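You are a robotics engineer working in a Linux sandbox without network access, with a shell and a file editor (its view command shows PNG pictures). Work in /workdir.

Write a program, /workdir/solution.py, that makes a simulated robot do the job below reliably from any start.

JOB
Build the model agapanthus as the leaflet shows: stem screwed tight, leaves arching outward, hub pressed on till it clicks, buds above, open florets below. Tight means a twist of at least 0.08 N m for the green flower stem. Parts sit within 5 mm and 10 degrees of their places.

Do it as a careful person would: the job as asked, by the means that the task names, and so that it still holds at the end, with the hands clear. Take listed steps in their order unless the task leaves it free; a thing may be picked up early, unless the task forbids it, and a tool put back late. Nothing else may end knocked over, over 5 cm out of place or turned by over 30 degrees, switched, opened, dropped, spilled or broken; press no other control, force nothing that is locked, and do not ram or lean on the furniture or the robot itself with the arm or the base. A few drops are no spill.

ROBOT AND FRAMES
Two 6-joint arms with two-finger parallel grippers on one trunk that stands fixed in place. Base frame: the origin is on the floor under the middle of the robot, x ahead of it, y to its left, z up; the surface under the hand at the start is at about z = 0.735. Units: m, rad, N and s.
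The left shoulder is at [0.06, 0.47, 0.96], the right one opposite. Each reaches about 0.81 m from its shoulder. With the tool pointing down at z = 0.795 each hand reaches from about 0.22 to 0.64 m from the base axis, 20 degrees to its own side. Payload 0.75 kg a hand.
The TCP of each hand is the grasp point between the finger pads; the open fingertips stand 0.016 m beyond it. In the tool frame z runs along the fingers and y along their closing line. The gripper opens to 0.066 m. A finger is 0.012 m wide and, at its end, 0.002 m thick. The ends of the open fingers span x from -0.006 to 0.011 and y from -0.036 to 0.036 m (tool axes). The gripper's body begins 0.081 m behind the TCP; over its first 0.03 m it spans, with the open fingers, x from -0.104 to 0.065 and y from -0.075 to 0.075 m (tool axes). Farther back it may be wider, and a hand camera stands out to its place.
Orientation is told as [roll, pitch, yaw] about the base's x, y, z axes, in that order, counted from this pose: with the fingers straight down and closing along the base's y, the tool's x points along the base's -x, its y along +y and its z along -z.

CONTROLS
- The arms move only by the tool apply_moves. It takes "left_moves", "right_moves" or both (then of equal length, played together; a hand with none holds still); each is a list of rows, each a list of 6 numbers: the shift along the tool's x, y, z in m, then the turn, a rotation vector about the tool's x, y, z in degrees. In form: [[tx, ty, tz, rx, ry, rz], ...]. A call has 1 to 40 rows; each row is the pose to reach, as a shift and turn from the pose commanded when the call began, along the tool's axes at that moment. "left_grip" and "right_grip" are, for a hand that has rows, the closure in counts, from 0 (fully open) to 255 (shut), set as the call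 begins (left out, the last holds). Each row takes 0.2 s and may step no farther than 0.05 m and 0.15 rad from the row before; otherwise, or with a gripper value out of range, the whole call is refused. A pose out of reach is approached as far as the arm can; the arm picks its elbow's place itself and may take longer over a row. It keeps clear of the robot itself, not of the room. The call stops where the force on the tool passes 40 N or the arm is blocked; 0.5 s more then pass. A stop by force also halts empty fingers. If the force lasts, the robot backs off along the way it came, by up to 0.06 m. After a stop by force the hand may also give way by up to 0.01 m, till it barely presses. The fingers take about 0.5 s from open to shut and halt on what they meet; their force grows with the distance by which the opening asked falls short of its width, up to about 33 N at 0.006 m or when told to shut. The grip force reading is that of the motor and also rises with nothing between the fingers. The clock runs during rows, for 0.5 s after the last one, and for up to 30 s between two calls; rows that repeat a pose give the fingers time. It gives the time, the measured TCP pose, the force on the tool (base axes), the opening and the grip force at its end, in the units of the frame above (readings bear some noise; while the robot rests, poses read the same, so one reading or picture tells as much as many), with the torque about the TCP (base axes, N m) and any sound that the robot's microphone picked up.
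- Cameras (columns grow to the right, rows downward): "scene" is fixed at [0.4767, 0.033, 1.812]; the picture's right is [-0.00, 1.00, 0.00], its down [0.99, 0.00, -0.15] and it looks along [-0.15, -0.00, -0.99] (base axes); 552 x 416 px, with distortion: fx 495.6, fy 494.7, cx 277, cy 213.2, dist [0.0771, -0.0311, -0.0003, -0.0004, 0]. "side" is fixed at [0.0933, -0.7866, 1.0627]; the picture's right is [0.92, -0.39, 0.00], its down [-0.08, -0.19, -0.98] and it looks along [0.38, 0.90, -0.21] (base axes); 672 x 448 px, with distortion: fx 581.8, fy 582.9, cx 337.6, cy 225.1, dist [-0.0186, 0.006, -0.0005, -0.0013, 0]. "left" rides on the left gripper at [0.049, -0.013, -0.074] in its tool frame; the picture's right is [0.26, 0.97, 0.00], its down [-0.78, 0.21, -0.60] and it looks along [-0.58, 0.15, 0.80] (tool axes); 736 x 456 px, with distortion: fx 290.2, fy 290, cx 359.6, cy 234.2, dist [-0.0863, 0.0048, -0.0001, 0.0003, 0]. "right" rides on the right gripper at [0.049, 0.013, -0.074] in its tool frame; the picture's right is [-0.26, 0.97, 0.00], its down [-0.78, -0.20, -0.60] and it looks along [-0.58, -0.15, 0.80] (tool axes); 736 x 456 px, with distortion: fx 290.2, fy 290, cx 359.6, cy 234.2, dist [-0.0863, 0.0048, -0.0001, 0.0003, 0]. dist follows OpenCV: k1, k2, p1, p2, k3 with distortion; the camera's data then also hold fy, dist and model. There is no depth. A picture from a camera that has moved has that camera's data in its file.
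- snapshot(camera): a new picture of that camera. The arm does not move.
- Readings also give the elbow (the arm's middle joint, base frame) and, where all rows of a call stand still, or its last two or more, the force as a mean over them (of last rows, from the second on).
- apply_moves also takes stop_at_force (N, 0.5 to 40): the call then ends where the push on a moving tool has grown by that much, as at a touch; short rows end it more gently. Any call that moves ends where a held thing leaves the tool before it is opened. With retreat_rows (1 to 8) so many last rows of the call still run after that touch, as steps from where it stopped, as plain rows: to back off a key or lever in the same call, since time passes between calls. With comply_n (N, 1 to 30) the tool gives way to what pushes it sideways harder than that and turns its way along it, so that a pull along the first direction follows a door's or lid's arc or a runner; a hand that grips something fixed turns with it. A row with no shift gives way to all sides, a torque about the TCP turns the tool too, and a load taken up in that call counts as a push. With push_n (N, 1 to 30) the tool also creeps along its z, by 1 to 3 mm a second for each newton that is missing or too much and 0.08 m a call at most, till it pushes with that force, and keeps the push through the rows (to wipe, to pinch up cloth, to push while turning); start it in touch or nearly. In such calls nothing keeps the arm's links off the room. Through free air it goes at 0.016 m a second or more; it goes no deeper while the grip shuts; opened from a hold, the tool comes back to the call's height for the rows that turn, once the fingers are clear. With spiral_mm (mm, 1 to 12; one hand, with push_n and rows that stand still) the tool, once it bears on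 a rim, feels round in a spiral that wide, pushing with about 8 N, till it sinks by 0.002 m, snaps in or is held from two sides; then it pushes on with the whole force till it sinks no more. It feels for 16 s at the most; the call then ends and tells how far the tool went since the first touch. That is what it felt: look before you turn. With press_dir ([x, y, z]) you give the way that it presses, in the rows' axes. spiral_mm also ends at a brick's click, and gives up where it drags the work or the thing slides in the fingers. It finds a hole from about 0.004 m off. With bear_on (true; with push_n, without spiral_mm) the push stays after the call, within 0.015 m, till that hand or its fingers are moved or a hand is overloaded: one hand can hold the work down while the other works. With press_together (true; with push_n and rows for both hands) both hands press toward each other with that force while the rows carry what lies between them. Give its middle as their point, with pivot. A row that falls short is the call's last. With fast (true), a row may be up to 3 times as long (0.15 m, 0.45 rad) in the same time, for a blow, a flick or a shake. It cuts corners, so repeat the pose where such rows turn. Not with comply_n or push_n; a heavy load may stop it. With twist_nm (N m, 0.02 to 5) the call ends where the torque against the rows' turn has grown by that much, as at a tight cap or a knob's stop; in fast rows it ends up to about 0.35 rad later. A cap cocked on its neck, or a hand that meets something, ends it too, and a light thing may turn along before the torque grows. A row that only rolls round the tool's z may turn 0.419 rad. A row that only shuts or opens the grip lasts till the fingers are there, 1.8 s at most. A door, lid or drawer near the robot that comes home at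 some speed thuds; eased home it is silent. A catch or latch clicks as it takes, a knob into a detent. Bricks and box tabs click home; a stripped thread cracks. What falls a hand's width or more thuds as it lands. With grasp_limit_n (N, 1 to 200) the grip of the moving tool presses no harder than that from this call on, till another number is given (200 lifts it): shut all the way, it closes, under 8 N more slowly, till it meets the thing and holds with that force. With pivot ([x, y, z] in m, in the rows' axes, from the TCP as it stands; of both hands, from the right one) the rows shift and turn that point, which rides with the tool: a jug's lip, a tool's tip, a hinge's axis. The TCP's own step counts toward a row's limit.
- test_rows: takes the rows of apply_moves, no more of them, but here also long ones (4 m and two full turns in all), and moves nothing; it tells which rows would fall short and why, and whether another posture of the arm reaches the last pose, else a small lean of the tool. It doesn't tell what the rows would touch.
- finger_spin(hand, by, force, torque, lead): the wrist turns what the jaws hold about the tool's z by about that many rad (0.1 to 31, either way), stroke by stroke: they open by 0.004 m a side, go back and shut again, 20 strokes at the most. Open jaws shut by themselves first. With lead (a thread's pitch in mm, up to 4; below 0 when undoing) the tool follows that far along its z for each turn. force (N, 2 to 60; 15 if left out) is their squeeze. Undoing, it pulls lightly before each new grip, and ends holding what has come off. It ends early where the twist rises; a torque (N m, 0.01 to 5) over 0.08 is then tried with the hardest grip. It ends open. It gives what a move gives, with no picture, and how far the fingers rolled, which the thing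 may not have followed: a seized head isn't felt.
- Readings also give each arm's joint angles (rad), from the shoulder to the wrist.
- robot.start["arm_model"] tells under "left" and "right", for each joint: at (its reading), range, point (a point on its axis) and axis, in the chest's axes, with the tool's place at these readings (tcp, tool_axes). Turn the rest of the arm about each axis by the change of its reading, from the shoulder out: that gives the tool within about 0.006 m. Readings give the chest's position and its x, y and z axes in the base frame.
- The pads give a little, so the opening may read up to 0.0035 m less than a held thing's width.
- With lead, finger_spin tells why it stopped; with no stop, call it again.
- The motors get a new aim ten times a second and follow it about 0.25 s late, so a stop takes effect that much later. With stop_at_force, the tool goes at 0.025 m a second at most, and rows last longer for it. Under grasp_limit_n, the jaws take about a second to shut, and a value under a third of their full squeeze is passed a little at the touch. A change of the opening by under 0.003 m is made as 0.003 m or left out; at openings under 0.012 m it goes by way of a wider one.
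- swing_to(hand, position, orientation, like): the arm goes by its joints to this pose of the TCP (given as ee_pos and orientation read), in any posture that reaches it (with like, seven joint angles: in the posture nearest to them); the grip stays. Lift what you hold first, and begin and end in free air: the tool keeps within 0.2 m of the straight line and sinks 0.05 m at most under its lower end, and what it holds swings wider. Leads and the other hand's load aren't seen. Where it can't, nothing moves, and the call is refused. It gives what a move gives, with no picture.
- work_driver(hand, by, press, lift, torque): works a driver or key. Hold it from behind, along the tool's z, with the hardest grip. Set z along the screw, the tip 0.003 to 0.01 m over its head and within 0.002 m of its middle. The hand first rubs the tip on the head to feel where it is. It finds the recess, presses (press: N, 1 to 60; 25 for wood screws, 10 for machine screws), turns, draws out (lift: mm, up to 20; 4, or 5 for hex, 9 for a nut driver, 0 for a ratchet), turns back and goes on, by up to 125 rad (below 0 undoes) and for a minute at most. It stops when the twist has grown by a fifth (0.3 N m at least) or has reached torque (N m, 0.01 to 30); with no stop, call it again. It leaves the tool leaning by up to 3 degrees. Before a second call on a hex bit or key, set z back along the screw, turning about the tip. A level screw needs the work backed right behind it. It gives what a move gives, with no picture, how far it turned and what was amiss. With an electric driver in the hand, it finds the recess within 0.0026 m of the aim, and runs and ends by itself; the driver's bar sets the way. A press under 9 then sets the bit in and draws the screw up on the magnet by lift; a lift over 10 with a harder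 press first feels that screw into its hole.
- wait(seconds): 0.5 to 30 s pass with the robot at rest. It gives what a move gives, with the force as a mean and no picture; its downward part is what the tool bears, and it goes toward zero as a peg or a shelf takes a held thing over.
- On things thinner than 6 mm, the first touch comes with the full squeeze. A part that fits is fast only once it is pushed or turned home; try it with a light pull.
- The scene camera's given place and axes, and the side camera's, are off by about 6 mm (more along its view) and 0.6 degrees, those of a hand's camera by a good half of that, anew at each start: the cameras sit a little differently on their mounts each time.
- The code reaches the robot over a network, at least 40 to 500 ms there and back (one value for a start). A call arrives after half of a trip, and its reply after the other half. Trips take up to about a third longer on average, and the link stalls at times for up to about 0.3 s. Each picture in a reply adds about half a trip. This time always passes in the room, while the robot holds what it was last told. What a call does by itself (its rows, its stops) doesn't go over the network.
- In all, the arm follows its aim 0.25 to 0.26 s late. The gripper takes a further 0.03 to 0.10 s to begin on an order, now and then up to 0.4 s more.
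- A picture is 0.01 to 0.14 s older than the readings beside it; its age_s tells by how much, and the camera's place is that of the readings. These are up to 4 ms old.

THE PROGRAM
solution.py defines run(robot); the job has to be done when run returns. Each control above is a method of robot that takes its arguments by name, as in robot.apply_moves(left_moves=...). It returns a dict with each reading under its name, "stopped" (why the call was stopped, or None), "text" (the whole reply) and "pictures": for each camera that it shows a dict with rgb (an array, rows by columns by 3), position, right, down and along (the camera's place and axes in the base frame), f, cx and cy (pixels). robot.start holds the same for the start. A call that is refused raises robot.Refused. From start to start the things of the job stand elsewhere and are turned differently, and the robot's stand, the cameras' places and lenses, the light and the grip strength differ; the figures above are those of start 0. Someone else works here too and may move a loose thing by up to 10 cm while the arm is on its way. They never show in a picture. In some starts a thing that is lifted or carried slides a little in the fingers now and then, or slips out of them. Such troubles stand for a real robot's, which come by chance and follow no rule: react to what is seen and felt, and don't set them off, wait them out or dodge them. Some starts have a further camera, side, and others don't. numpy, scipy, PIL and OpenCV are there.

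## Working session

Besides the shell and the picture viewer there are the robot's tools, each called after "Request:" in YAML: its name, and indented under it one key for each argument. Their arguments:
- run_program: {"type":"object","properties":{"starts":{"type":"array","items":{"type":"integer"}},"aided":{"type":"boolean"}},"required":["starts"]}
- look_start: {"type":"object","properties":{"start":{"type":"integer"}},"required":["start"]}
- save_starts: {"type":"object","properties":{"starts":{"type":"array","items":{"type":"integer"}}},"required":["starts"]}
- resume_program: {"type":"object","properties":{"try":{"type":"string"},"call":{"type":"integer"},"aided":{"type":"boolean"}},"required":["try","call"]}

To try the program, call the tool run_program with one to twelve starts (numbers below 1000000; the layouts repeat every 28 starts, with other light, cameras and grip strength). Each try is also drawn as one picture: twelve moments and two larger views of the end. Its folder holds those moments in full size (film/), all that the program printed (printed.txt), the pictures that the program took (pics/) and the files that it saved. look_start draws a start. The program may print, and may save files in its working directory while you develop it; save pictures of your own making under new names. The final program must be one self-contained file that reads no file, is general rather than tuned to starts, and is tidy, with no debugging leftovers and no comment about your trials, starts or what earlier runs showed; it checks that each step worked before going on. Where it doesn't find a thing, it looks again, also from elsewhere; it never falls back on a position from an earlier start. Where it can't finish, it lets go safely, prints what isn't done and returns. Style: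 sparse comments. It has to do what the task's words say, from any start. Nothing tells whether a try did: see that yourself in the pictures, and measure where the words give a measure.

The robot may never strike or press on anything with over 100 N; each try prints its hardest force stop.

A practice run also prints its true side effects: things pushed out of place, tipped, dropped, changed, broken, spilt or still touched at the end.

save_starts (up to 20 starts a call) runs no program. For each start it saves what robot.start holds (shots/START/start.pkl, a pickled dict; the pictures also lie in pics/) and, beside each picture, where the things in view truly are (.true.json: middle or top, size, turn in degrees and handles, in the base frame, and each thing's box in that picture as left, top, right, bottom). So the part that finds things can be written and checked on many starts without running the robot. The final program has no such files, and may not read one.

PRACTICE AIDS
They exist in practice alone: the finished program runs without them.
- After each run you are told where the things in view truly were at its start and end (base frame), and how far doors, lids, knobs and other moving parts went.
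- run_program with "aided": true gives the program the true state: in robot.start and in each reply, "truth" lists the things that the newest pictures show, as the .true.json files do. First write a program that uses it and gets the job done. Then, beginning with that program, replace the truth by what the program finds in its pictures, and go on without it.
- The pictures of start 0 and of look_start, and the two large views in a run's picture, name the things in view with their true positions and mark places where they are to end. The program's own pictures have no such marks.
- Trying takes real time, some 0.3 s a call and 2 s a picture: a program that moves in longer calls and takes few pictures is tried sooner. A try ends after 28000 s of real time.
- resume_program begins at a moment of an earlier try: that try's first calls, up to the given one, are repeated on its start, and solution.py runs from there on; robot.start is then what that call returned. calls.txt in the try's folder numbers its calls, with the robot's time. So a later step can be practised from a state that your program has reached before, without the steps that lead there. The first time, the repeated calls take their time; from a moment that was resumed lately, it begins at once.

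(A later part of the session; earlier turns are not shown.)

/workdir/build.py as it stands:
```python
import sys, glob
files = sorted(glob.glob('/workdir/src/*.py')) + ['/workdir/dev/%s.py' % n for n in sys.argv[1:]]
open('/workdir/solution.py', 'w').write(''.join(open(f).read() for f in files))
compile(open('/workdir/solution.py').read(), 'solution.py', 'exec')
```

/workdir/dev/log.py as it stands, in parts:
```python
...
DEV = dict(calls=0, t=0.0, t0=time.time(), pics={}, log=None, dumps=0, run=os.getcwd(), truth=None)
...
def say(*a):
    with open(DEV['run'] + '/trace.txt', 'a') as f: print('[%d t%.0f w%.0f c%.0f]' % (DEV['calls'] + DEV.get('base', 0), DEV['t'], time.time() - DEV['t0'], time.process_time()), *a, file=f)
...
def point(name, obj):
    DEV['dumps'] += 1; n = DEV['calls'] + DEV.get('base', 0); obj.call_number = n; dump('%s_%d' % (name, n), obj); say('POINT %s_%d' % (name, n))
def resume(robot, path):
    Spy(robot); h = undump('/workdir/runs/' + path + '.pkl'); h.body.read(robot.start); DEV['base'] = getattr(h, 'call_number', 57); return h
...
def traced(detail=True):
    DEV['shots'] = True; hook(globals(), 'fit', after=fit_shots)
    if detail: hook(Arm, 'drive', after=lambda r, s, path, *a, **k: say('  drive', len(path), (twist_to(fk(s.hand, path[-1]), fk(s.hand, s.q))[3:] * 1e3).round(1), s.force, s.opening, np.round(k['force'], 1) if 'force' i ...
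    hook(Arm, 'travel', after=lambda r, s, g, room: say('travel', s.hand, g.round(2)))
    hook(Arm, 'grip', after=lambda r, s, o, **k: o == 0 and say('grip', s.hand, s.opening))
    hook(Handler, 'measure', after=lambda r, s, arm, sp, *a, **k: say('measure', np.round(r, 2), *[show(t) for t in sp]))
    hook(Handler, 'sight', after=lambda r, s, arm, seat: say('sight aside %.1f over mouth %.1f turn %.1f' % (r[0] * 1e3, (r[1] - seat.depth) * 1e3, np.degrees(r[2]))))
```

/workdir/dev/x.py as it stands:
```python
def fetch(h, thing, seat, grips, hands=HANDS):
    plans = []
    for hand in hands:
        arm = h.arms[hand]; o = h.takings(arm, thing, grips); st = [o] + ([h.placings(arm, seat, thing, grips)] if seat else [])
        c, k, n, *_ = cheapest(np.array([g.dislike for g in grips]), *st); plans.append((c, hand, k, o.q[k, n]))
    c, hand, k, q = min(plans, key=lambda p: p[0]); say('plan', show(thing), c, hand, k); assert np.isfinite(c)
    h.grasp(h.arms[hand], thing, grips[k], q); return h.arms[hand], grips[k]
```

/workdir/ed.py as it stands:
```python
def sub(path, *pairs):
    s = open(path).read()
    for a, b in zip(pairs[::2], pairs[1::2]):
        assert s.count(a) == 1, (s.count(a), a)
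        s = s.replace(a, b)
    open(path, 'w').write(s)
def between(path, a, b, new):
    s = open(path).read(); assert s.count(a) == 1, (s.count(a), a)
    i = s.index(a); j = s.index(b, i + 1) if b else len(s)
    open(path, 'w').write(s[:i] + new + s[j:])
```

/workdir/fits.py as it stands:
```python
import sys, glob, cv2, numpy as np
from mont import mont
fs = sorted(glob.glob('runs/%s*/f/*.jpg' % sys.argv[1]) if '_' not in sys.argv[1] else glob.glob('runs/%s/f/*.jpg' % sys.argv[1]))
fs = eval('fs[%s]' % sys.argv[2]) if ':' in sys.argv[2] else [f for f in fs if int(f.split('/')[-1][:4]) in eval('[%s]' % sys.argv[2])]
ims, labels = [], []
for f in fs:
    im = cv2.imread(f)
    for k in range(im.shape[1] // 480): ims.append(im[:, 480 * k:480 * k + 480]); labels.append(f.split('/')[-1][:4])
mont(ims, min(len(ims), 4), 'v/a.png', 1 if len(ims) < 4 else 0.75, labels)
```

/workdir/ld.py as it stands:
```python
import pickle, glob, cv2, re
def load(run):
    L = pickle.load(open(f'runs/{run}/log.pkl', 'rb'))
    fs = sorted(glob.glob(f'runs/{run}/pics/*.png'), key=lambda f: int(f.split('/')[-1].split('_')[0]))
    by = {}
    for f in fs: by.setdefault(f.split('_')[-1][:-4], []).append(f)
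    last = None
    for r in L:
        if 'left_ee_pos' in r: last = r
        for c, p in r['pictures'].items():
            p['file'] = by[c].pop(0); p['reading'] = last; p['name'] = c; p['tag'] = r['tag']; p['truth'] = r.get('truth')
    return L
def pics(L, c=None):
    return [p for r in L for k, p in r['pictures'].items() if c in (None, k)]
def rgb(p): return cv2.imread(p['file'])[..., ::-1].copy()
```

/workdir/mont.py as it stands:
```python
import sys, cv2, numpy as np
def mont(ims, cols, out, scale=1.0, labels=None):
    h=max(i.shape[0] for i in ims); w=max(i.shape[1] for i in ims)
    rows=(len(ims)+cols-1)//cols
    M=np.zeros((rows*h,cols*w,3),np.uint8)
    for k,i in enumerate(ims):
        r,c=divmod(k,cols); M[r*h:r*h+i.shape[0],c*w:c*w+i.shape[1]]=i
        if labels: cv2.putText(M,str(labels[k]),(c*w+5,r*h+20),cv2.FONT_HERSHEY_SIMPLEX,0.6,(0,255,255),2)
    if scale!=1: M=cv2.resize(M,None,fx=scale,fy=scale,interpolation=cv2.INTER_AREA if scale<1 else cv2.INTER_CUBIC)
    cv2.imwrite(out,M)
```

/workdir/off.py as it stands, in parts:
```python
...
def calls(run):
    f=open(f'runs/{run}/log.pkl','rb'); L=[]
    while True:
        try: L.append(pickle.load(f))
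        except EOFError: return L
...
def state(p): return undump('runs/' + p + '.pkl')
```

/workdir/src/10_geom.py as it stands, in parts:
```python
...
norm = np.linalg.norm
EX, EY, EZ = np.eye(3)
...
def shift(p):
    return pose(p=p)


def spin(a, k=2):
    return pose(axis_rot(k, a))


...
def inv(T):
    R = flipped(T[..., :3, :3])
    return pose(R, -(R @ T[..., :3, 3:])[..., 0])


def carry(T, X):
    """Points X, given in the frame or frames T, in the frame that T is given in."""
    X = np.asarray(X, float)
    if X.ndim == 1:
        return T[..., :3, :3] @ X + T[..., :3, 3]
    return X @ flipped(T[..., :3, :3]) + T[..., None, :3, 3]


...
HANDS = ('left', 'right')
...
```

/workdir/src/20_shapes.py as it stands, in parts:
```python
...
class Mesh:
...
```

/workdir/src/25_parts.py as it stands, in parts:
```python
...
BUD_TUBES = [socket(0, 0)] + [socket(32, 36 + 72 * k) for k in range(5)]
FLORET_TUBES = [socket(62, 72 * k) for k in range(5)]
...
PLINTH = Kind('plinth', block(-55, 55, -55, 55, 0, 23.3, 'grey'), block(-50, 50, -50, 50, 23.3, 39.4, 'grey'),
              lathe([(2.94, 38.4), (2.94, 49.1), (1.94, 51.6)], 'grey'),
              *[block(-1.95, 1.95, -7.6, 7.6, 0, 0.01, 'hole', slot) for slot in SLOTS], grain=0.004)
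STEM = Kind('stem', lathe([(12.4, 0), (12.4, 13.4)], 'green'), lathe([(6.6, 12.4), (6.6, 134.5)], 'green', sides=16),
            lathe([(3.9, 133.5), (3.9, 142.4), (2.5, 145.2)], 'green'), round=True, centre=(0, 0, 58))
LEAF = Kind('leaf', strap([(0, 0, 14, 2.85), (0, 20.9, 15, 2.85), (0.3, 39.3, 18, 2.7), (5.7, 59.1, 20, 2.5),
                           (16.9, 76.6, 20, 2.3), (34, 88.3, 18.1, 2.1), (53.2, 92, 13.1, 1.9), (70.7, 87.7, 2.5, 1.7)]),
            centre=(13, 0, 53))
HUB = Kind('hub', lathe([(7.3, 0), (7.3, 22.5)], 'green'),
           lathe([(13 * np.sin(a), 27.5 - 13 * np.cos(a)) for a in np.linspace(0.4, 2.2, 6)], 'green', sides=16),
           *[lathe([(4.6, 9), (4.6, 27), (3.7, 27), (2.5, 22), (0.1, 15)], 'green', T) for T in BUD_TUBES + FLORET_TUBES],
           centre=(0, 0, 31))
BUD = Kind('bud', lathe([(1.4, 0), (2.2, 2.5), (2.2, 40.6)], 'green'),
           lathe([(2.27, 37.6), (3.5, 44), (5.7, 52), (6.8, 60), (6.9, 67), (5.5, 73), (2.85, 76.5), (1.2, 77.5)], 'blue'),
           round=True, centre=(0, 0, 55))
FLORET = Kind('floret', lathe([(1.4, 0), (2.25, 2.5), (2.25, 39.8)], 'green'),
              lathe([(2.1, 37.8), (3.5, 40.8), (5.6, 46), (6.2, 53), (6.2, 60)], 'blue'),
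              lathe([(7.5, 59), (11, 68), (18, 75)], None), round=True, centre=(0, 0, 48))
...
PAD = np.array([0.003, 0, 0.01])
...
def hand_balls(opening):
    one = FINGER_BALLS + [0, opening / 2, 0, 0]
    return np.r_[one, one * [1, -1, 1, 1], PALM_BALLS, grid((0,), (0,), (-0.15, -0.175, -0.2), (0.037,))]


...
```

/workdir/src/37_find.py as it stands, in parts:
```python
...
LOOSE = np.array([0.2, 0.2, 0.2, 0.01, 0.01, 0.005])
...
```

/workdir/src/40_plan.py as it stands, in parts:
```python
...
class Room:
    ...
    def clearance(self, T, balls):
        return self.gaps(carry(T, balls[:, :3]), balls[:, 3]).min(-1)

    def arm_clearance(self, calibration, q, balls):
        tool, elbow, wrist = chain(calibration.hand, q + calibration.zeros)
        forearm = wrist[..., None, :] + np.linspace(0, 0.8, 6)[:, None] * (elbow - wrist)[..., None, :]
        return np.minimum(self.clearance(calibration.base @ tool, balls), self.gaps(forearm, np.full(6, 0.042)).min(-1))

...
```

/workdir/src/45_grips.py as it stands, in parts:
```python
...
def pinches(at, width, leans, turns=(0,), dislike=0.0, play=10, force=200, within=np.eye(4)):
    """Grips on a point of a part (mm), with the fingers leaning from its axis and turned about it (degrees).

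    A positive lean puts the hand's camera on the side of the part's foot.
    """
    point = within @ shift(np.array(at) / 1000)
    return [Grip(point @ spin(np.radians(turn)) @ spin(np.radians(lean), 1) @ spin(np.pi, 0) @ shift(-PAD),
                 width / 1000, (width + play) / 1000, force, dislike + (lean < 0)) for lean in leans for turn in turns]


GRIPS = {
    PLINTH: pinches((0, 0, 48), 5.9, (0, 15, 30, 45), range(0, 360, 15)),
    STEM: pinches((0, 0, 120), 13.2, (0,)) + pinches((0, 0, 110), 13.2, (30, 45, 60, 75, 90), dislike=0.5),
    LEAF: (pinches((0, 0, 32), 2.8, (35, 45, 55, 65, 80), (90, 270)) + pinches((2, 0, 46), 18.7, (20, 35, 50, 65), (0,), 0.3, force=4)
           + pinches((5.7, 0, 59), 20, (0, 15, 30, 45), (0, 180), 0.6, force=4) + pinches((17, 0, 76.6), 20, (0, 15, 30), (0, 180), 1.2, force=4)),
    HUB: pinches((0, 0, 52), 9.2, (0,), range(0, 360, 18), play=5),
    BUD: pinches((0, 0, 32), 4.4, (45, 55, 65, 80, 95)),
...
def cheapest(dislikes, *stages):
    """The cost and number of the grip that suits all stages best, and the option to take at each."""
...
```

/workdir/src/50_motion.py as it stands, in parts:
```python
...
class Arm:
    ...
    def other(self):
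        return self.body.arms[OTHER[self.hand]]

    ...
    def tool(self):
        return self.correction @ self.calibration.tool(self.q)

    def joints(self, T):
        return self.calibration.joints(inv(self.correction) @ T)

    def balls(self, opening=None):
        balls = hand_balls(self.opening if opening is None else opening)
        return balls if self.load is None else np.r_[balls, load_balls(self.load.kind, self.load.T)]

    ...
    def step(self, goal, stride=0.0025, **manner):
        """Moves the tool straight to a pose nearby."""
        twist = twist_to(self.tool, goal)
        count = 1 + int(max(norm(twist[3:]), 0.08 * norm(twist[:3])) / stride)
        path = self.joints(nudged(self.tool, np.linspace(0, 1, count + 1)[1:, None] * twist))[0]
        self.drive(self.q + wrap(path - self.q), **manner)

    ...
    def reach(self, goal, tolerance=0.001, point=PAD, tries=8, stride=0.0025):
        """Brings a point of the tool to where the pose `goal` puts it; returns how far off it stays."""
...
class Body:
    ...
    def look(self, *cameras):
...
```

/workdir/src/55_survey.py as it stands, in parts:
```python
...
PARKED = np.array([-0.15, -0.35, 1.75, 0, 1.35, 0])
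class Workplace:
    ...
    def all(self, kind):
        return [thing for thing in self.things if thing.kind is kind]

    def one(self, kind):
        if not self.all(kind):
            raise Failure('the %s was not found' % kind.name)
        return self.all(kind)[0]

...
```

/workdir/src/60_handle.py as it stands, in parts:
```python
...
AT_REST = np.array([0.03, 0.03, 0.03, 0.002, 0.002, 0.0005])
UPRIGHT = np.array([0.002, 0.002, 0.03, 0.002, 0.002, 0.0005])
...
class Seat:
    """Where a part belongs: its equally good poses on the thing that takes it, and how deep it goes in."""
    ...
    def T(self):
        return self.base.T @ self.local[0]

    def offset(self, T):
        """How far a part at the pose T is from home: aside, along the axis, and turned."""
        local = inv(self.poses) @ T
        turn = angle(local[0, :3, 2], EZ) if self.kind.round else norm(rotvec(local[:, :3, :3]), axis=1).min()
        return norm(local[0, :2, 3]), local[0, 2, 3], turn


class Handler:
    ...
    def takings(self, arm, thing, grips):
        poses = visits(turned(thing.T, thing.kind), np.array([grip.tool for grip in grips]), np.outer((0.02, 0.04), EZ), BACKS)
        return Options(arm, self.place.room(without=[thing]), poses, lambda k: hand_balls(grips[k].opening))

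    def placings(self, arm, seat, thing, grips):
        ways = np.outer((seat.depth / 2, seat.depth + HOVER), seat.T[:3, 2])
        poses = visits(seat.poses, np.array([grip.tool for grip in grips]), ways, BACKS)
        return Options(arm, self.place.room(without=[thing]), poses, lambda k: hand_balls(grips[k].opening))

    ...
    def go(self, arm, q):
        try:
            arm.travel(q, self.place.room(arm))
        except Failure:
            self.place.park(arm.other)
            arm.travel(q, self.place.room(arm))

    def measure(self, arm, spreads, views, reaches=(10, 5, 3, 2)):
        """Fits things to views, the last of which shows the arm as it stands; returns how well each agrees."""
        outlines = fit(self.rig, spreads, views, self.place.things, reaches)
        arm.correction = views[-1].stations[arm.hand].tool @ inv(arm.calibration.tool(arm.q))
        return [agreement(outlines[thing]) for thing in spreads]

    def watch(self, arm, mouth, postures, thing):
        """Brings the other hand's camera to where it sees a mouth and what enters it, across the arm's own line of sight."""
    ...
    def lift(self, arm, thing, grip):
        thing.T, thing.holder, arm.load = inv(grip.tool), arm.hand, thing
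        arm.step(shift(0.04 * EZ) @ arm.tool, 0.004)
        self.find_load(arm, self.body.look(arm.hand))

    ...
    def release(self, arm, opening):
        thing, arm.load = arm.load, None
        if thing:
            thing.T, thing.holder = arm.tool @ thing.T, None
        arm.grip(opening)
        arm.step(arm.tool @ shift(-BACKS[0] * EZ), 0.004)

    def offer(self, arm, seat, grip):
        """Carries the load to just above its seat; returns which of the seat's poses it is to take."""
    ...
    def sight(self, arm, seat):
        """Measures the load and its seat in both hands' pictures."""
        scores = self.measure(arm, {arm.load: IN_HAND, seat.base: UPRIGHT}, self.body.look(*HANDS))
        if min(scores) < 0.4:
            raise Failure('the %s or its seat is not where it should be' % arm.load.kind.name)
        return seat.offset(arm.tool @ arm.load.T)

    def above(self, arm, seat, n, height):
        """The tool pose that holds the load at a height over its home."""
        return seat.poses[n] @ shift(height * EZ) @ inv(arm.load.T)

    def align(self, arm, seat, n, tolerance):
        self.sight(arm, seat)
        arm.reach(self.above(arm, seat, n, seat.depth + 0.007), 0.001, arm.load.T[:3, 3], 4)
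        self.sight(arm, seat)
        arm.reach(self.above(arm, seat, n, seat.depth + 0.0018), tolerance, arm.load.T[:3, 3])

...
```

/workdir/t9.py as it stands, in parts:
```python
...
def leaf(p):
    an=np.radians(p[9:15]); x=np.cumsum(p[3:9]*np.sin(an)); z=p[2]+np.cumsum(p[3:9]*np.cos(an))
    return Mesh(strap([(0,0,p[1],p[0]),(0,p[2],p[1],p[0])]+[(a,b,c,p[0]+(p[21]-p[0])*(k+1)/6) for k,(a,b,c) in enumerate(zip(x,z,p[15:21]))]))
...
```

View /workdir/v/a.png

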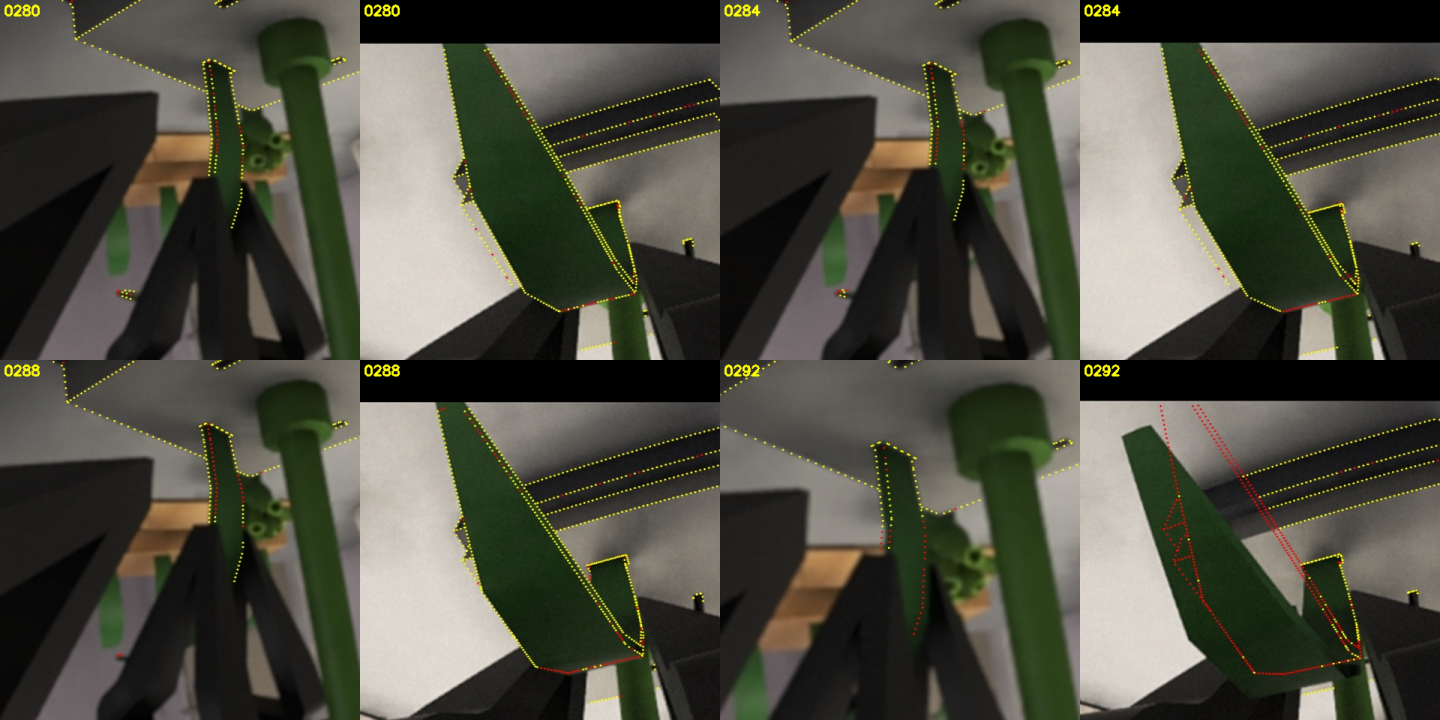

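```bash
cd /workdir; python - <<'EOF'
from off import *
L = calls('024_start0')
for c in L:
    if c.get('truth') and c['call']=='snapshot' and c['args']['camera']=='right':
        for t in c['truth']:
            if 'leaf' in str(t.get('name', t)) and t['middle'][1] > -0.1: print(c['n']+236, t)
print([t for t in L[-1]['truth'] if 'plinth' in str(t)])
EOF
ls runs/024_start0 runs/024_start0/film; cat runs/024_start0/printed.txt | head
```

```text
runs/024_start0:
calls.txt
d
f
film
film.png
log.pkl
pics
printed.txt
solution.py
trace.txt

runs/024_start0/film:
00_398s.png
01_398s.png
02_421s.png
03_421s.png
04_421s.png
05_444s.png
06_444s.png
07_468s.png
08_468s.png
09_468s.png
10_479s.png
11_479s.png
Traceback (most recent call last):
  File "solution.py", line 1799, in run
    if k % 2 == 0: h.sight(arm, seat)
                   ~~~~~~~^^^^^^^^^^^
  File "solution.py", line 1742, in f
    r = old(*a, **k)Traceback (most recent call last):
  File "<stdin>", line 6, in <module>
KeyError: 'middle'
```

```bash
cd /workdir; python - <<'EOF'
from off import *
L = calls('024_start0')
for c in L[-30:]:
    if c.get('truth') and c['call']=='snapshot' and c['args']['camera']=='right':
        print(c['n']+236, str([t for t in c['truth'] if 'leaf' in str(t)])[:420])
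print([t for t in L[-1]['truth'] if 'plinth' in str(t)]); print([t for t in L[2]['truth'] if 'leaf' in str(t)][:1])
EOF
ls v | head -80
```

```text
267 [{'name': 'strap leaf', 'centre': [0.375, -0.302, 0.786], 'size': [0.072, 0.02, 0.095], 'yaw': -90.0, 'tilt': 1, 'foot_top_z': [0.738, 0.834]}, {'name': 'strap leaf', 'centre': [0.425, -0.302, 0.786], 'size': [0.072, 0.02, 0.095], 'yaw': -90.0, 'tilt': 1, 'foot_top_z': [0.738, 0.834]}, {'name': 'strap leaf', 'centre': [0.359, -0.03, 0.827], 'size': [0.072, 0.02, 0.095], 'yaw': -122.0, 'tilt': 1, 'foot_top_z': [0.779,
273 [{'name': 'strap leaf', 'centre': [0.375, -0.302, 0.786], 'size': [0.072, 0.02, 0.095], 'yaw': -90.0, 'tilt': 1, 'foot_top_z': [0.738, 0.834]}, {'name': 'strap leaf', 'centre': [0.425, -0.302, 0.786], 'size': [0.072, 0.02, 0.095], 'yaw': -90.0, 'tilt': 1, 'foot_top_z': [0.738, 0.834]}, {'name': 'strap leaf', 'centre': [0.359, -0.029, 0.821], 'size': [0.072, 0.02, 0.095], 'yaw': -122.0, 'tilt': 2, 'foot_top_z': [0.772
276 [{'name': 'strap leaf', 'centre': [0.375, -0.302, 0.786], 'size': [0.072, 0.02, 0.095], 'yaw': -90.0, 'tilt': 1, 'foot_top_z': [0.738, 0.834]}, {'name': 'strap leaf', 'centre': [0.425, -0.302, 0.786], 'size': [0.072, 0.02, 0.095], 'yaw': -90.0, 'tilt': 1, 'foot_top_z': [0.738, 0.834]}, {'name': 'strap leaf', 'centre': [0.359, -0.029, 0.818], 'size': [0.072, 0.02, 0.095], 'yaw': -123.0, 'tilt': 1, 'foot_top_z': [0.77,
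280 [{'name': 'strap leaf', 'centre': [0.375, -0.302, 0.786], 'size': [0.072, 0.02, 0.095], 'yaw': -90.0, 'tilt': 1, 'foot_top_z': [0.738, 0.834]}, {'name': 'strap leaf', 'centre': [0.425, -0.302, 0.786], 'size': [0.072, 0.02, 0.095], 'yaw': -90.0, 'tilt': 1, 'foot_top_z': [0.738, 0.834]}, {'name': 'strap leaf', 'centre': [0.358, -0.029, 0.812], 'size': [0.072, 0.02, 0.095], 'yaw': -123.0, 'tilt': 1, 'foot_top_z': [0.763
284 [{'name': 'strap leaf', 'centre': [0.375, -0.302, 0.786], 'size': [0.072, 0.02, 0.095], 'yaw': -90.0, 'tilt': 1, 'foot_top_z': [0.738, 0.834]}, {'name': 'strap leaf', 'centre': [0.425, -0.302, 0.786], 'size': [0.072, 0.02, 0.095], 'yaw': -90.0, 'tilt': 1, 'foot_top_z': [0.738, 0.834]}, {'name': 'strap leaf', 'centre': [0.359, -0.029, 0.806], 'size': [0.072, 0.02, 0.095], 'yaw': -122.0, 'tilt': 0, 'foot_top_z': [0.759
288 [{'name': 'strap leaf', 'centre': [0.375, -0.302, 0.786], 'size': [0.072, 0.02, 0.095], 'yaw': -90.0, 'tilt': 1, 'foot_top_z': [0.738, 0.834]}, {'name': 'strap leaf', 'centre': [0.425, -0.302, 0.786], 'size': [0.072, 0.02, 0.095], 'yaw': -90.0, 'tilt': 1, 'foot_top_z': [0.738, 0.834]}, {'name': 'strap leaf', 'centre': [0.36, -0.028, 0.807], 'size': [0.072, 0.02, 0.095], 'yaw': -122.0, 'tilt': 1, 'foot_top_z': [0.759,
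292 [{'name': 'strap leaf', 'centre': [0.375, -0.302, 0.786], 'size': [0.072, 0.02, 0.095], 'yaw': -90.0, 'tilt': 1, 'foot_top_z': [0.738, 0.834]}, {'name': 'strap leaf', 'centre': [0.425, -0.302, 0.786], 'size': [0.072, 0.02, 0.095], 'yaw': -90.0, 'tilt': 1, 'foot_top_z': [0.738, 0.834]}, {'name': 'strap leaf', 'centre': [0.359, -0.028, 0.807], 'size': [0.072, 0.02, 0.095], 'yaw': -122.0, 'tilt': 0, 'foot_top_z': [0.759
[{'name': 'stone plinth', 'centre': [0.395, 0.028, 0.761], 'size': [0.11, 0.11, 0.052], 'yaw': -123.0, 'tilt': 0, 'foot_top_z': [0.735, 0.787]}]
[{'name': 'strap leaf', 'centre': [0.375, -0.302, 0.786], 'size': [0.072, 0.02, 0.095], 'yaw': -90.0, 'tilt': 1, 'foot_top_z': [0.738, 0.834]}]
a.png
b.png
occ.npy
sc0.png
sc1.png
side.png
```

```bash
cd /workdir
cat > e_.py <<'EOF'
from ed import *
sub('src/45_grips.py', "dislike + (lean < 0))", "dislike)", "    HUB: pinches((0, 0, 52), 9.2, (0,), range(0, 360, 18), play=5),", "    HUB: [grip for tube in FLORET_TUBES for grip in pinches((0, 0, 24), 9.2, (-25, -10, 10, 30), play=8, within=tube)],")
EOF
python e_.py
cat > dev/p2.py <<'EOF'
def tr(name, near):
    for t in DEV['truth'] or []:
        if name in t['name'] and norm(np.array(t['centre']) - near) < 0.09: say('TRUTH', t['name'], t['centre'], t['tilt'], t['foot_top_z'])
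def run(robot):
    h = resume(robot, '024_start0/d/leaf_273'); body = h.body; w = h.place; p = w.one(PLINTH); traced(); s = w.one(STEM)
    seats, seat, n, grip = h.x; arm = h.arms['right']; leaf = arm.load
    arm.step(h.above(arm, seat, n, seat.depth - 0.004), 0.002); arm.step(h.above(arm, seat, n, seat.depth - 0.016), 0.002); T = arm.tool
    arm.grip(0, grasp_limit_n=200)
    for f in (6, 12, 18):
        arm.step(shift(-0.001 * EZ) @ T, force=-f * EZ); body.look('left'); tr('leaf', arm.tool[:3, 3])
        if arm.tool[2, 3] < T[2, 3] - 0.006: break
    arm.step(arm.tool); arm.grip(0.03); arm.grip(0, grasp_limit_n=4); T = arm.tool; arm.step(shift(0.007 * EZ) @ T); body.look('left'); tr('leaf', arm.tool[:3, 3])
    h.release(arm, grip.opening); leaf.T = seat.T @ shift(0.004 * EZ); body.look('left'); tr('leaf', leaf.centre); point('leafin', h)
    hub = w.one(HUB); seat = Seat('hub', HUB, p, shift(0.1745 * EZ) @ spin(np.radians(np.arange(0, 360, 18))), 0.0107)
    arm, grip = fetch(h, hub, seat, GRIPS[HUB]); h.lift(arm, hub, grip); point('hubup', h)
    n = h.offer(arm, seat, grip); h.align(arm, seat, n, 0.0005); h.sight(arm, seat); h.x = seat, n, grip; point('hub', h)
    for k in range(4):
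        arm.step(h.above(arm, seat, n, seat.depth - 0.003 * (k + 1)), 0.002); h.sight(arm, seat)
        if arm.force[2] > 10: break
    h.release(arm, grip.opening); h.measure(arm, {hub: LOOSE, p: UPRIGHT}, body.look(*HANDS)); say(np.round(seat.offset(hub.T), 4)); point('hubon', h)
EOF
python - <<'EOF'
from off import *
for kind in (HUB, BUD, FLORET, LEAF):
    for g in GRIPS[kind][:4 if kind is HUB else 99]:
        X = carry(inv(g.tool), Mesh(*kind.mesh.bodies, grain=0.001).skin); out = []
        for o in (g.width, g.opening):
            b = hand_balls(o); out.append((cKDTree(X[norm(X - PAD, axis=1) > g.width / 2 + 0.008]).query(b[:, :3])[0] - b[:, 3]).min() * 1e3)
        print(kind.name, np.round(out, 1), end='; ')
EOF
```

```text
hub [0.5 1.7]; hub [2.8 3.2]; hub [3.1 2.9]; hub [3.6 3. ]; bud [-0.8  3.5]; bud [-0.5  4.2]; bud [0.4 4.7]; bud [2.  5.7]; bud [3.2 5.9]; floret [-0.5  3.9]; floret [0.2 4.5]; floret [1.9 5.4]; floret [2.9 5.7]; floret [2.1 5.7]; leaf [-9.1 -8.2]; leaf [-9.1 -8.3]; leaf [-3.9 -0.9]; leaf [-3.9 -0.9]; leaf [-2.3  2.5]; leaf [-2.3  2.5]; leaf [-1.7  3. ]; leaf [-1.7  3. ]; leaf [-0.6  4.3]; leaf [-0.6  4.3]; leaf [0.1 4.7]; leaf [-0.8  4.1]; leaf [-0.8  4.2]; leaf [1.1 5. ]; leaf [0.6 5.2]; leaf [-0.1  4.8]; leaf [-0.2  4.8]; leaf [1.7 5.9]; leaf [0.2 5. ]; leaf [3.9 7.3]; leaf [0.1 4.9]; leaf [5.6 8.5]; leaf [5.2 8.5]; leaf [3.9 7.7]; leaf [2.6 6.8]; leaf [5.6 8.8]; leaf [0.7 5.6]; leaf [7.5 9.3]; 
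```

```bash
cd /workdir; sed -i 's/2.8, (35, 45, 55, 65, 80)/2.8, (55, 65, 80, 95)/' src/45_grips.py; python build.py log x p2
```

```text
(no output)
```

Request:
resume_program:
  try: "024_start0"
  call: 273
  aided: true

```text
start 0: the program ran to its end; ended at 524 s after 60 calls; force stops 0; side effects: none; picture: runs/025_start0/film.png
truly, at the start (base frame, m): stone plinth middle [0.5, 0.041, 0.761], turned -113.0 degrees; strap leaf middle [0.375, -0.302, 0.786], turned -90.0 degrees; strap leaf middle [0.425, -0.302, 0.786], turned -90.0 degrees; strap leaf middle [0.475, -0.302, 0.786], turned -90.0 degrees; strap leaf middle [0.525, -0.302, 0.786], turned -90.0 degrees; purple bud middle [0.388, 0.398, 0.778], turned -88.0 degrees; purple bud middle [0.389, 0.333, 0.778], turned -88.0 degrees; purple bud middle [0.391, 0.268, 0.778], turned -88.0 degrees; purple bud middle [0.393, 0.203, 0.778], turned -88.0 degrees; purple bud middle [0.458, 0.4, 0.778], turned -88.0 degrees; purple bud middle [0.459, 0.335, 0.778], turned -88.0 degrees; open blue floret middle [0.321, 0.105, 0.745], turned 54.0 degrees; open blue floret middle [0.264, 0.162, 0.739], turned 114.0 degrees; open blue floret middle [0.414, 0.444, 0.745], turned 82.0 degrees; open blue floret middle [0.569, 0.178, 0.745], turned -66.0 degrees; open blue floret middle [0.573, 0.242, 0.745], turned 173.0 degrees
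truly, at the end (base frame, m): stone plinth middle [0.395, 0.027, 0.761], turned -122.0 degrees; strap leaf middle [0.375, -0.302, 0.786], turned -90.0 degrees; strap leaf middle [0.425, -0.302, 0.786], turned -90.0 degrees; strap leaf middle [0.357, -0.031, 0.804], turned -122.0 degrees; strap leaf middle [0.525, -0.302, 0.786], turned -90.0 degrees; purple bud middle [0.388, 0.398, 0.778], turned -88.0 degrees; purple bud middle [0.389, 0.333, 0.778], turned -88.0 degrees; purple bud middle [0.391, 0.268, 0.778], turned -88.0 degrees; purple bud middle [0.393, 0.203, 0.778], turned -88.0 degrees; purple bud middle [0.458, 0.4, 0.778], turned -88.0 degrees; purple bud middle [0.459, 0.335, 0.778], turned -88.0 degrees; open blue floret middle [0.321, 0.105, 0.745], turned 54.0 degrees; open blue floret middle [0.264, 0.162, 0.739], turned 114.0 degrees; open blue floret middle [0.414, 0.444, 0.745], turned 82.0 degrees; open blue floret middle [0.569, 0.178, 0.745], turned -66.0 degrees; open blue floret middle [0.573, 0.242, 0.745], turned 173.0 degrees
```

```bash
cd /workdir; cut -c1-180 runs/025_start0/trace.txt; python fits.py 025 -4:
```

```text
[274 t467 w53 c0]   drive 4 [0.4 0.3 2.1] [-3.3 -5.5  1.3] 0.0174 
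[275 t469 w56 c0]   drive 8 [-0.8 -1.5  1.8] [-3.1 -4.1  3.6] 0.0174 
[276 t470 w57 c0] grip right 0.0144
[277 t471 w58 c0]   drive 1 [-0.3 -0.4  0.4] [ 0.1  1.6 11.6] 0.0144 [-0. -0. -6.]
[278 t471 w59 c0] TRUTH strap leaf [0.358, -0.03, 0.804] 4 [0.754, 0.854]
[279 t472 w60 c0]   drive 1 [-0.5 -0.7  0.2] [ 2.3  1.5 12.6] 0.0144 [ -0.  -0. -12.]
[280 t472 w61 c0] TRUTH strap leaf [0.358, -0.031, 0.804] 4 [0.754, 0.854]
[281 t473 w62 c0]   drive 1 [-0.6 -1.1  0.4] [ 1.1  2.  16.8] 0.0141 [ -0.  -0. -18.]
[282 t473 w63 c0] TRUTH strap leaf [0.358, -0.031, 0.804] 4 [0.754, 0.854]
[283 t474 w64 c1]   drive 1 [-0.   0.3 -0.1] [-0.6  1.5 -2.2] 0.0141 
[285 t476 w68 c1] grip right 0.0189
[286 t478 w71 c1]   drive 3 [-0.1 -0.5 -0.1] [ 1.1  1.6 -2.4] 0.017 
[287 t478 w71 c1] TRUTH strap leaf [0.358, -0.031, 0.81] 4 [0.76, 0.86]
[289 t481 w74 c1]   drive 9 [-0.9 -1.9 -3.3] [ 2.5  3.3 -2.4] 0.0296 
[290 t481 w74 c1] TRUTH strap leaf [0.357, -0.031, 0.804] 4 [0.754, 0.854]
[290 t481 w74 c1] POINT leafin_290
[290 t481 w75 c1] plan hub [ 449.2 -115.2  734.8] z[-0.    0.01  1.  ] yaw 86 0.2676814085084604 right 12
[292 t488 w79 c1] travel right [ 0.42  0.83  1.26  0.69  1.24 -1.87]
[293 t488 w79 c1] measure [0.85] hub [ 449.3 -115.2  735.3] z[0.   0.01 1.  ] yaw 86
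[294 t490 w80 c1]   drive 5 [-2.8 -1.5 -0.3] [-4.  -2.6  2. ] 0.0166 
[295 t491 w81 c1]   drive 2 [ 0.4  0.1 -0.1] [-0.9 -1.8  0.3] 0.0166 
[296 t491 w82 c1] measure [0.88] hub [ 449.3 -115.2  735.6] z[0. 0. 1.] yaw 86
[297 t493 w83 c1]   drive 7 [ 2.1 -0.4  1.6] [-2.5 -2.3  0.4] 0.0166 
[298 t494 w83 c1]   drive 1 [-0.8 -1.  -0.6] [3.  1.2 0.6] 0.0166 
[299 t495 w84 c1] grip right 0.0085
[300 t498 w87 c1]   drive 11 [ 0.2  0.  -2.2] [-0.4  1.3 -2.5] 0.0085 
[301 t498 w88 c1] measure [0.77] hub [ 7.6 -1.9 54.1] z[-0.6  -0.01 -0.8 ] yaw -135 in right
[301 t498 w88 c1] POINT hubup_301
[302 t501 w92 c1] travel left [ 1.24  0.22  2.11 -1.84  0.75  2.49]
[303 t505 w97 c2] travel right [0.96 0.37 1.46 0.08 0.68 0.  ]
[305 t505 w99 c2] measure [0.78 0.73] hub [ 7.5 -2.  55. ] z[-0.61  0.   -0.79] yaw -136 in right plinth [398.3  23.8 735.7] z[-0.    0.01  1.  ] yaw 58
[305 t505 w99 c2] sight aside 2.4 over mouth 14.6 turn 1.0
[306 t507 w100 c2]   drive 4 [-0.3 -1.1 -3.2] [2.6 3.6 0.1] 0.0085 
[307 t508 w102 c2]   drive 2 [-0.1 -1.1 -2.5] [ 0.3  0.1 -1.5] 0.0085 
[308 t509 w103 c2]   drive 2 [-0. -1. -2.] [ 0.4  0.2 -1.8] 0.0085 
[309 t510 w103 c2]   drive 1 [-0.9 -0.5 -1.8] [ 0.3 -0.8 -0.9] 0.0085 
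[311 t510 w105 c2] measure [0.79 0.87] hub [ 7.4 -2.1 55.1] z[-0.61  0.01 -0.8 ] yaw -136 in right plinth [398.6  23.7 735.7] z[-0.    0.01  1.  ] yaw 58
[311 t510 w105 c2] sight aside 1.6 over mouth 4.5 turn 0.4
[312 t511 w106 c2]   drive 1 [-0.8 -0.4 -1.7] [1.3 3.2 0.4] 0.0085 
[313 t512 w107 c2]   drive 1 [-0.3  0.1  0.6] [-1.7 -2.  -1.7] 0.0085 
[314 t513 w108 c2]   drive 1 [-0.1  0.8  1. ] [1.6 2.8 1.4] 0.0085 
[315 t513 w109 c2]   drive 1 [-0.2 -0.2 -0.1] [ 1.8  2.3 -0.5] 0.0085 
[317 t513 w110 c3] measure [0.79 0.87] hub [ 7.6 -2.  54.9] z[-0.61  0.01 -0.79] yaw -136 in right plinth [398.5  23.9 735.7] z[-0.    0.01  1.  ] yaw 58
[317 t513 w110 c3] sight aside 1.0 over mouth 1.6 turn 0.7
[317 t513 w110 c3] POINT hub_317
[318 t515 w112 c3]   drive 3 [ 0.3 -0.3  2.5] [-3.1 -3.8 -0.3] 0.0085 
[320 t515 w113 c3] measure [0.82 0.89] hub [ 7.5 -2.  55.1] z[-0.61  0.01 -0.79] yaw -136 in right plinth [398.5  23.7 735.7] z[-0.    0.01  1.  ] yaw 58
[320 t515 w113 c3] sight aside 0.4 over mouth -0.7 turn 0.5
[321 t516 w115 c3]   drive 3 [0.3 0.3 2.2] [1.  0.2 1.2] 0.0085 
[323 t516 w117 c3] measure [0.82 0.86] hub [ 7.7 -1.8 55.2] z[-0.61  0.01 -0.8 ] yaw -135 in right plinth [398.7  23.8 735.7] z[0. 0. 1.] yaw 58
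[323 t516 w117 c3] sight aside 0.8 over mouth -4.2 turn 0.7
[324 t518 w118 c3]   drive 3 [-0.2  0.4  1.7] [-1.5 -2.9 -0.2] 0.0085 
[326 t518 w120 c3] measure [0.81 0.89] hub [ 7.7 -1.7 55.1] z[-0.61  0.   -0.8 ] yaw -135 in right plinth [398.5  23.8 735.8] z[0. 0. 1.] yaw 58
[326 t518 w120 c3] sight aside 0.6 over mouth -7.4 turn 0.3
[327 t520 w122 c3]   drive 3 [-0.3  0.4  2.2] [-0.4 -0.7  2.9] 0.0085 
[329 t520 w124 c3] measure [0.82 0.86] hub [ 7.8 -1.6 55. ] z[-0.61  0.   -0.79] yaw -136 in right plinth [398.4  23.7 735.8] z[0. 0. 1.] yaw 58
[329 t520 w124 c3] sight aside 0.7 over mouth -10.3 turn 0.6
[331 t523 w126 c3]   drive 9 [ 0.2 -0.6  0.3] [2.1 5.1 0.3] 0.0174 
[333 t523 w128 c3] measure [0.84 0.91] hub [397.7  25.6 910.8] z[0.   0.01 1.  ] yaw 22 plinth [398.2  23.6 735.9] z[0. 0. 1.] yaw 58
[333 t523 w128 c3] [0.0014 0.0004 0.0028]
[333 t523 w128 c3] POINT hubon_333
```

```bash
cd /workdir
cat > dev/p2.py <<'EOF'
def tr(name, near):
    for t in DEV['truth'] or []:
        if name in t['name'] and norm(np.array(t['centre']) - near) < 0.04: say('TRUTH', t['name'], t['centre'], t['tilt'], t['foot_top_z'])
def run(robot):
    h = resume(robot, '025_start0/d/hubon_333'); body = h.body; w = h.place; p = w.one(PLINTH); traced(); s = w.one(STEM)
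    hub = w.one(HUB); arm = h.arms['left']; seat = h.x[0]
    grips = pinches((0, 0, 60), 0, (0, 10, 20), range(0, 360, 30), play=0); o = h.takings(arm, hub, grips); c, k, n = cheapest(np.arange(36) // 12 * 0.5, o); say(c, k)
    q = o.q[k, n]; h.watch(arm, hub.T @ shift(0.03 * EZ), q[:3], None); arm.grip(0, grasp_limit_n=200); h.go(arm, q[0])
    h.measure(arm, {hub: AT_REST}, body.look(*HANDS)); arm.reach(hub.T @ grips[k].tool @ shift(-0.004 * EZ)); T = hub.T @ grips[k].tool
    for f in (3, 8, 13, 18, 23, 28):
        arm.step(T, 0.002, force=-f * EZ)
        if body.sounds: break
    h.measure(arm, {hub: LOOSE, p: UPRIGHT}, body.look(*HANDS)); say(np.round(seat.offset(hub.T), 4))
    arm.step(T @ shift(-0.036 * EZ), 0.004); point('clicked', h)
    for tube in BUD_TUBES[:2]:
        seat = Seat('bud', BUD, hub, tube @ shift(0.015 * EZ), 0.012); grips = GRIPS[BUD]; pl = h.placings(arm, seat, None, grips)
        bud = min([b for b in w.all(BUD) if b.T[2, 3] < 0.8], key=lambda b: cheapest(np.zeros(len(grips)), h.takings(arm, b, grips), pl)[0])
        arm, grip = fetch(h, bud, seat, grips, ['left']); h.lift(arm, bud, grip)
        n = h.offer(arm, seat, grip); h.align(arm, seat, n, 0.0005); h.sight(arm, seat); h.x = seat, n, grip; point('bud', h)
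        for k in range(7):
            arm.step(h.above(arm, seat, n, seat.depth - 0.003 * (k + 1)), 0.002); r = h.sight(arm, seat); tr('bud', carry(arm.tool @ bud.T, 0.04 * EZ))
            if r[1] - seat.depth + 0.003 * (k + 1) > 0.006: break
        h.release(arm, grip.opening); h.measure(arm, {bud: LOOSE, hub: AT_REST}, body.look(*HANDS)); say(np.round(seat.offset(bud.T), 4)); tr('bud', bud.centre); point('budin', h)
EOF
python build.py log x p2
```

```text
(no output)
```

Request:
resume_program:
  try: "025_start0"
  call: 333
  aided: true

```text
start 0: the program crashed; ended at 564 s after 16 calls; force stops 0; side effects: none; picture: runs/026_start0/film.png
truly, at the start (base frame, m): stone plinth middle [0.5, 0.041, 0.761], turned -113.0 degrees; strap leaf middle [0.375, -0.302, 0.786], turned -90.0 degrees; strap leaf middle [0.425, -0.302, 0.786], turned -90.0 degrees; strap leaf middle [0.475, -0.302, 0.786], turned -90.0 degrees; strap leaf middle [0.525, -0.302, 0.786], turned -90.0 degrees; purple bud middle [0.388, 0.398, 0.778], turned -88.0 degrees; purple bud middle [0.389, 0.333, 0.778], turned -88.0 degrees; purple bud middle [0.391, 0.268, 0.778], turned -88.0 degrees; purple bud middle [0.393, 0.203, 0.778], turned -88.0 degrees; purple bud middle [0.458, 0.4, 0.778], turned -88.0 degrees; purple bud middle [0.459, 0.335, 0.778], turned -88.0 degrees; open blue floret middle [0.321, 0.105, 0.745], turned 54.0 degrees; open blue floret middle [0.264, 0.162, 0.739], turned 114.0 degrees; open blue floret middle [0.414, 0.444, 0.745], turned 82.0 degrees; open blue floret middle [0.569, 0.178, 0.745], turned -66.0 degrees; open blue floret middle [0.573, 0.242, 0.745], turned 173.0 degrees
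truly, at the end (base frame, m): stone plinth middle [0.395, 0.027, 0.761], turned -122.0 degrees; strap leaf middle [0.375, -0.302, 0.786], turned -90.0 degrees; strap leaf middle [0.425, -0.302, 0.786], turned -90.0 degrees; strap leaf middle [0.357, -0.031, 0.804], turned -122.0 degrees; strap leaf middle [0.525, -0.302, 0.786], turned -90.0 degrees; purple bud middle [0.388, 0.398, 0.778], turned -88.0 degrees; purple bud middle [0.389, 0.333, 0.778], turned -88.0 degrees; purple bud middle [0.391, 0.268, 0.778], turned -88.0 degrees; purple bud middle [0.393, 0.203, 0.778], turned -88.0 degrees; purple bud middle [0.458, 0.4, 0.778], turned -88.0 degrees; purple bud middle [0.459, 0.335, 0.778], turned -88.0 degrees; open blue floret middle [0.321, 0.105, 0.745], turned 54.0 degrees; open blue floret middle [0.264, 0.162, 0.739], turned 114.0 degrees; open blue floret middle [0.414, 0.444, 0.745], turned 82.0 degrees; open blue floret middle [0.569, 0.178, 0.745], turned -66.0 degrees; open blue floret middle [0.573, 0.242, 0.745], turned 173.0 degrees
Traceback (most recent call last):
  File "solution.py", line 1566, in go
    arm.travel(q, self.place.room(arm))
    ~~~~~~~~~~^^^^^^^^^^^^^^^^^^^^^^^^^
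  File "solution.py", line 1742, in f
    r = old(*a, **k)
  File "solution.py", line 1289, in travel
    path, gaps = room.route(self.calibration, self.q, goal, self.balls(), self.body.rng)
                 ~~~~~~~~~~^^^^^^^^^^^^^^^^^^^^^^^^^^^^^^^^^^^^^^^^^^^^^^^^^^^^^^^^^^^^^
  File "solution.py", line 1120, in route
    raise Failure('no free way for the %s arm' % calibration.hand)
<run_path>.Failure: no free way for the left arm

During handling of the above exception, another exception occurred:

Traceback (most recent call last):
  File "solution.py", line 1798, in run
    arm, grip = fetch(h, bud, seat, grips, ['left']); h.lift(arm, bud, grip)
                ~~~~~^^^^^^^^^^^^^^^^^^^^^^^^^^^^^^^
  File "solution.py", line 1780, in fetch
    h.grasp(h.arms[hand], thing, grips[k], q); return h.arms[hand], grips[k]
    ~~~~~~~^^^^^^^^^^^^^^^^^^^^^^^^^^^^^^^^^^
  File "solution.py", line 1608, in grasp
    self.go(arm, postures[0])
    ~~~~~~~^^^^^^^^^^^^^^^^^^
  File "solution.py", line 1569, in go
    arm.travel(q, self.place.room(arm))
    ~~~~~~~~~~^^^^^^^^^^^^^^^^^^^^^^^^^
  File "solution.py", line 1742, in f
    r = old(*a, **k)
  File "solution.py", line 1289, in travel
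    path, gaps = room.route(self.calibration, self.q, goal, self.balls(), self.body.rng)
                 ~~~~~~~~~~^^^^^^^^^^^^^^^^^^^^^^^^^^^^^^^^^^^^^^^^^^^^^^^^^^^^^^^^^^^^^
  File "solution.py", line 1120, in route
    raise Failure('no free way for the %s arm' % calibration.hand)
<run_path>.Failure: no free way for the left arm
```

```bash
cd /workdir; cut -c1-180 runs/026_start0/trace.txt | grep -v "measure.* in left hub"; python fits.py 026 -4:
```

```text
[333 t0 w56 c1] 0.9852534518463092 16
[335 t529 w60 c1] travel right [ 0.54  0.48  1.6   1.42  1.08 -0.13]
[336 t530 w61 c1] grip left 0.0
[337 t535 w63 c1] travel left [ 0.94  0.62  0.81 -0.04  1.56  0.3 ]
[339 t535 w65 c1] measure [0.86] hub [397.2  25.7 911. ] z[0. 0. 1.] yaw 21
[340 t538 w66 c1]   drive 13 [-0.2  0.3  0.7] [ 0.9 -0.6  1.9] 0.0 
[341 t540 w68 c1]   drive 3 [-1.1  1.   1. ] [-0.5 -0.3  9.9] 0.0 [-0. -0. -3.]
[342 t540 w68 c1]   drive 1 [-0.7  0.5  0.9] [ 0.3 -1.4 15.4] 0.0 [-0. -0. -8.]
[343 t541 w69 c1]   drive 1 [-0.8  0.8  0.9] [ 0.2 -1.  17.5] 0.0 [ -0.  -0. -13.]
[344 t542 w70 c1] apply_moves {'heard': 'snap'}
[344 t542 w70 c1]   drive 1 [-1.1  1.6  0.1] [ 0.4 -1.2 20.9] 0.0 [ -0.  -0. -18.]
[346 t542 w72 c1] measure [0.82 0.92] hub [397.2  25.9 910.1] z[-0.    0.01  1.  ] yaw 21 plinth [397.4  24.3 735.9] z[0. 0. 1.] yaw 58
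[346 t542 w72 c1] [ 0.0009 -0.0003  0.0054]
[347 t545 w74 c1]   drive 10 [-0.7  0.4 -0.1] [-1.   0.1 -2.4] 0.0 
[347 t545 w74 c1] POINT clicked_347
[347 t545 w75 c2] plan bud [393.4 266.5 738.8] z[-0.01 -0.01  1.  ] yaw 1 1.4405141209800398 left 0
[349 t564 w98 c16] travel right [-0.15 -0.35  1.75  0.    1.35  0.  ]
```

```bash
cd /workdir
cat > t19.py <<'EOF'
from off import *
h = state('026_start0/d/clicked_347'); w = h.place; arm = h.arms['left']; arm.other.q = PARKED
bud = [b for b in w.all(BUD) if abs(b.T[1, 3] - 0.2665) < 0.01][0]; grips = GRIPS[BUD]
o = h.takings(arm, bud, grips); c, k, n = cheapest(np.array([0, 9, 9, 9, 9.]), o); q = o.q[k, n]; arm.opening = grips[0].opening
room = w.room(arm); b = arm.balls(); print(q[0], arm.q, room.arm_clearance(arm.calibration, np.r_[[arm.q], q], b))
T = arm.calibration.tool(q[0]); print(T)
for d in (0.01, 0.02, 0.04, 0.06, 0.1): print(d, room.clearance(T @ shift(-d * EZ), b), room.clearance(shift(d * EZ) @ T, b), room.clearance(arm.tool @ shift(-d * EZ), b), room.clearance(shift(d * EZ) @ arm.tool, b), arm.joints(arm.tool @ shift(-d * EZ)))
t = time.time(); room.arm_clearance(arm.calibration, np.linspace(arm.q, q[0], 100), b); print(time.time() - t, len(b), room.tree.n)
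EOF
python t19.py
```

```text
[ 0.9962  0.4186  2.2284 -1.2775  0.8322  2.4658] [ 0.9368  0.6191  0.8026 -0.0405  1.5689  0.2779] [ 0.03    0.0134  0.0051  0.0036  0.0005 -0.0004]
[[-0.6549 -0.3643  0.6621  0.3647]
 [-0.2504  0.9312  0.2648  0.2548]
 [-0.7131  0.0076 -0.7011  0.8052]
 [ 0.      0.      0.      1.    ]]
0.01 0.019928959437858454 0.013076597821464593 0.03 0.03 (array([ 0.9376,  0.6192,  0.769 , -0.0407,  1.6023,  0.2773]), np.float64(0.5810735898123136))
0.02 0.026991528121136282 0.015024236209720616 0.03 0.03 (array([ 0.9384,  0.6215,  0.7315, -0.0409,  1.6376,  0.2766]), np.float64(0.584188066872878))
0.04 0.03 0.02614290142062178 0.03 0.03 (array([ 0.94  ,  0.6344,  0.6407, -0.0414,  1.7155,  0.2749]), np.float64(0.5908756712501146))
0.06 0.03 0.03 0.03 0.03 (array([ 0.9416,  0.6658,  0.5141, -0.0424,  1.8107,  0.2724]), np.float64(0.5981575212883949))
0.1 0.03 0.03 0.03 0.03 (array([ 0.9449,  0.7635,  0.195 , -0.0465,  2.032 ,  0.265 ]), np.float64(0.6144177268528984))
0.026793718338012695 129 51072
```

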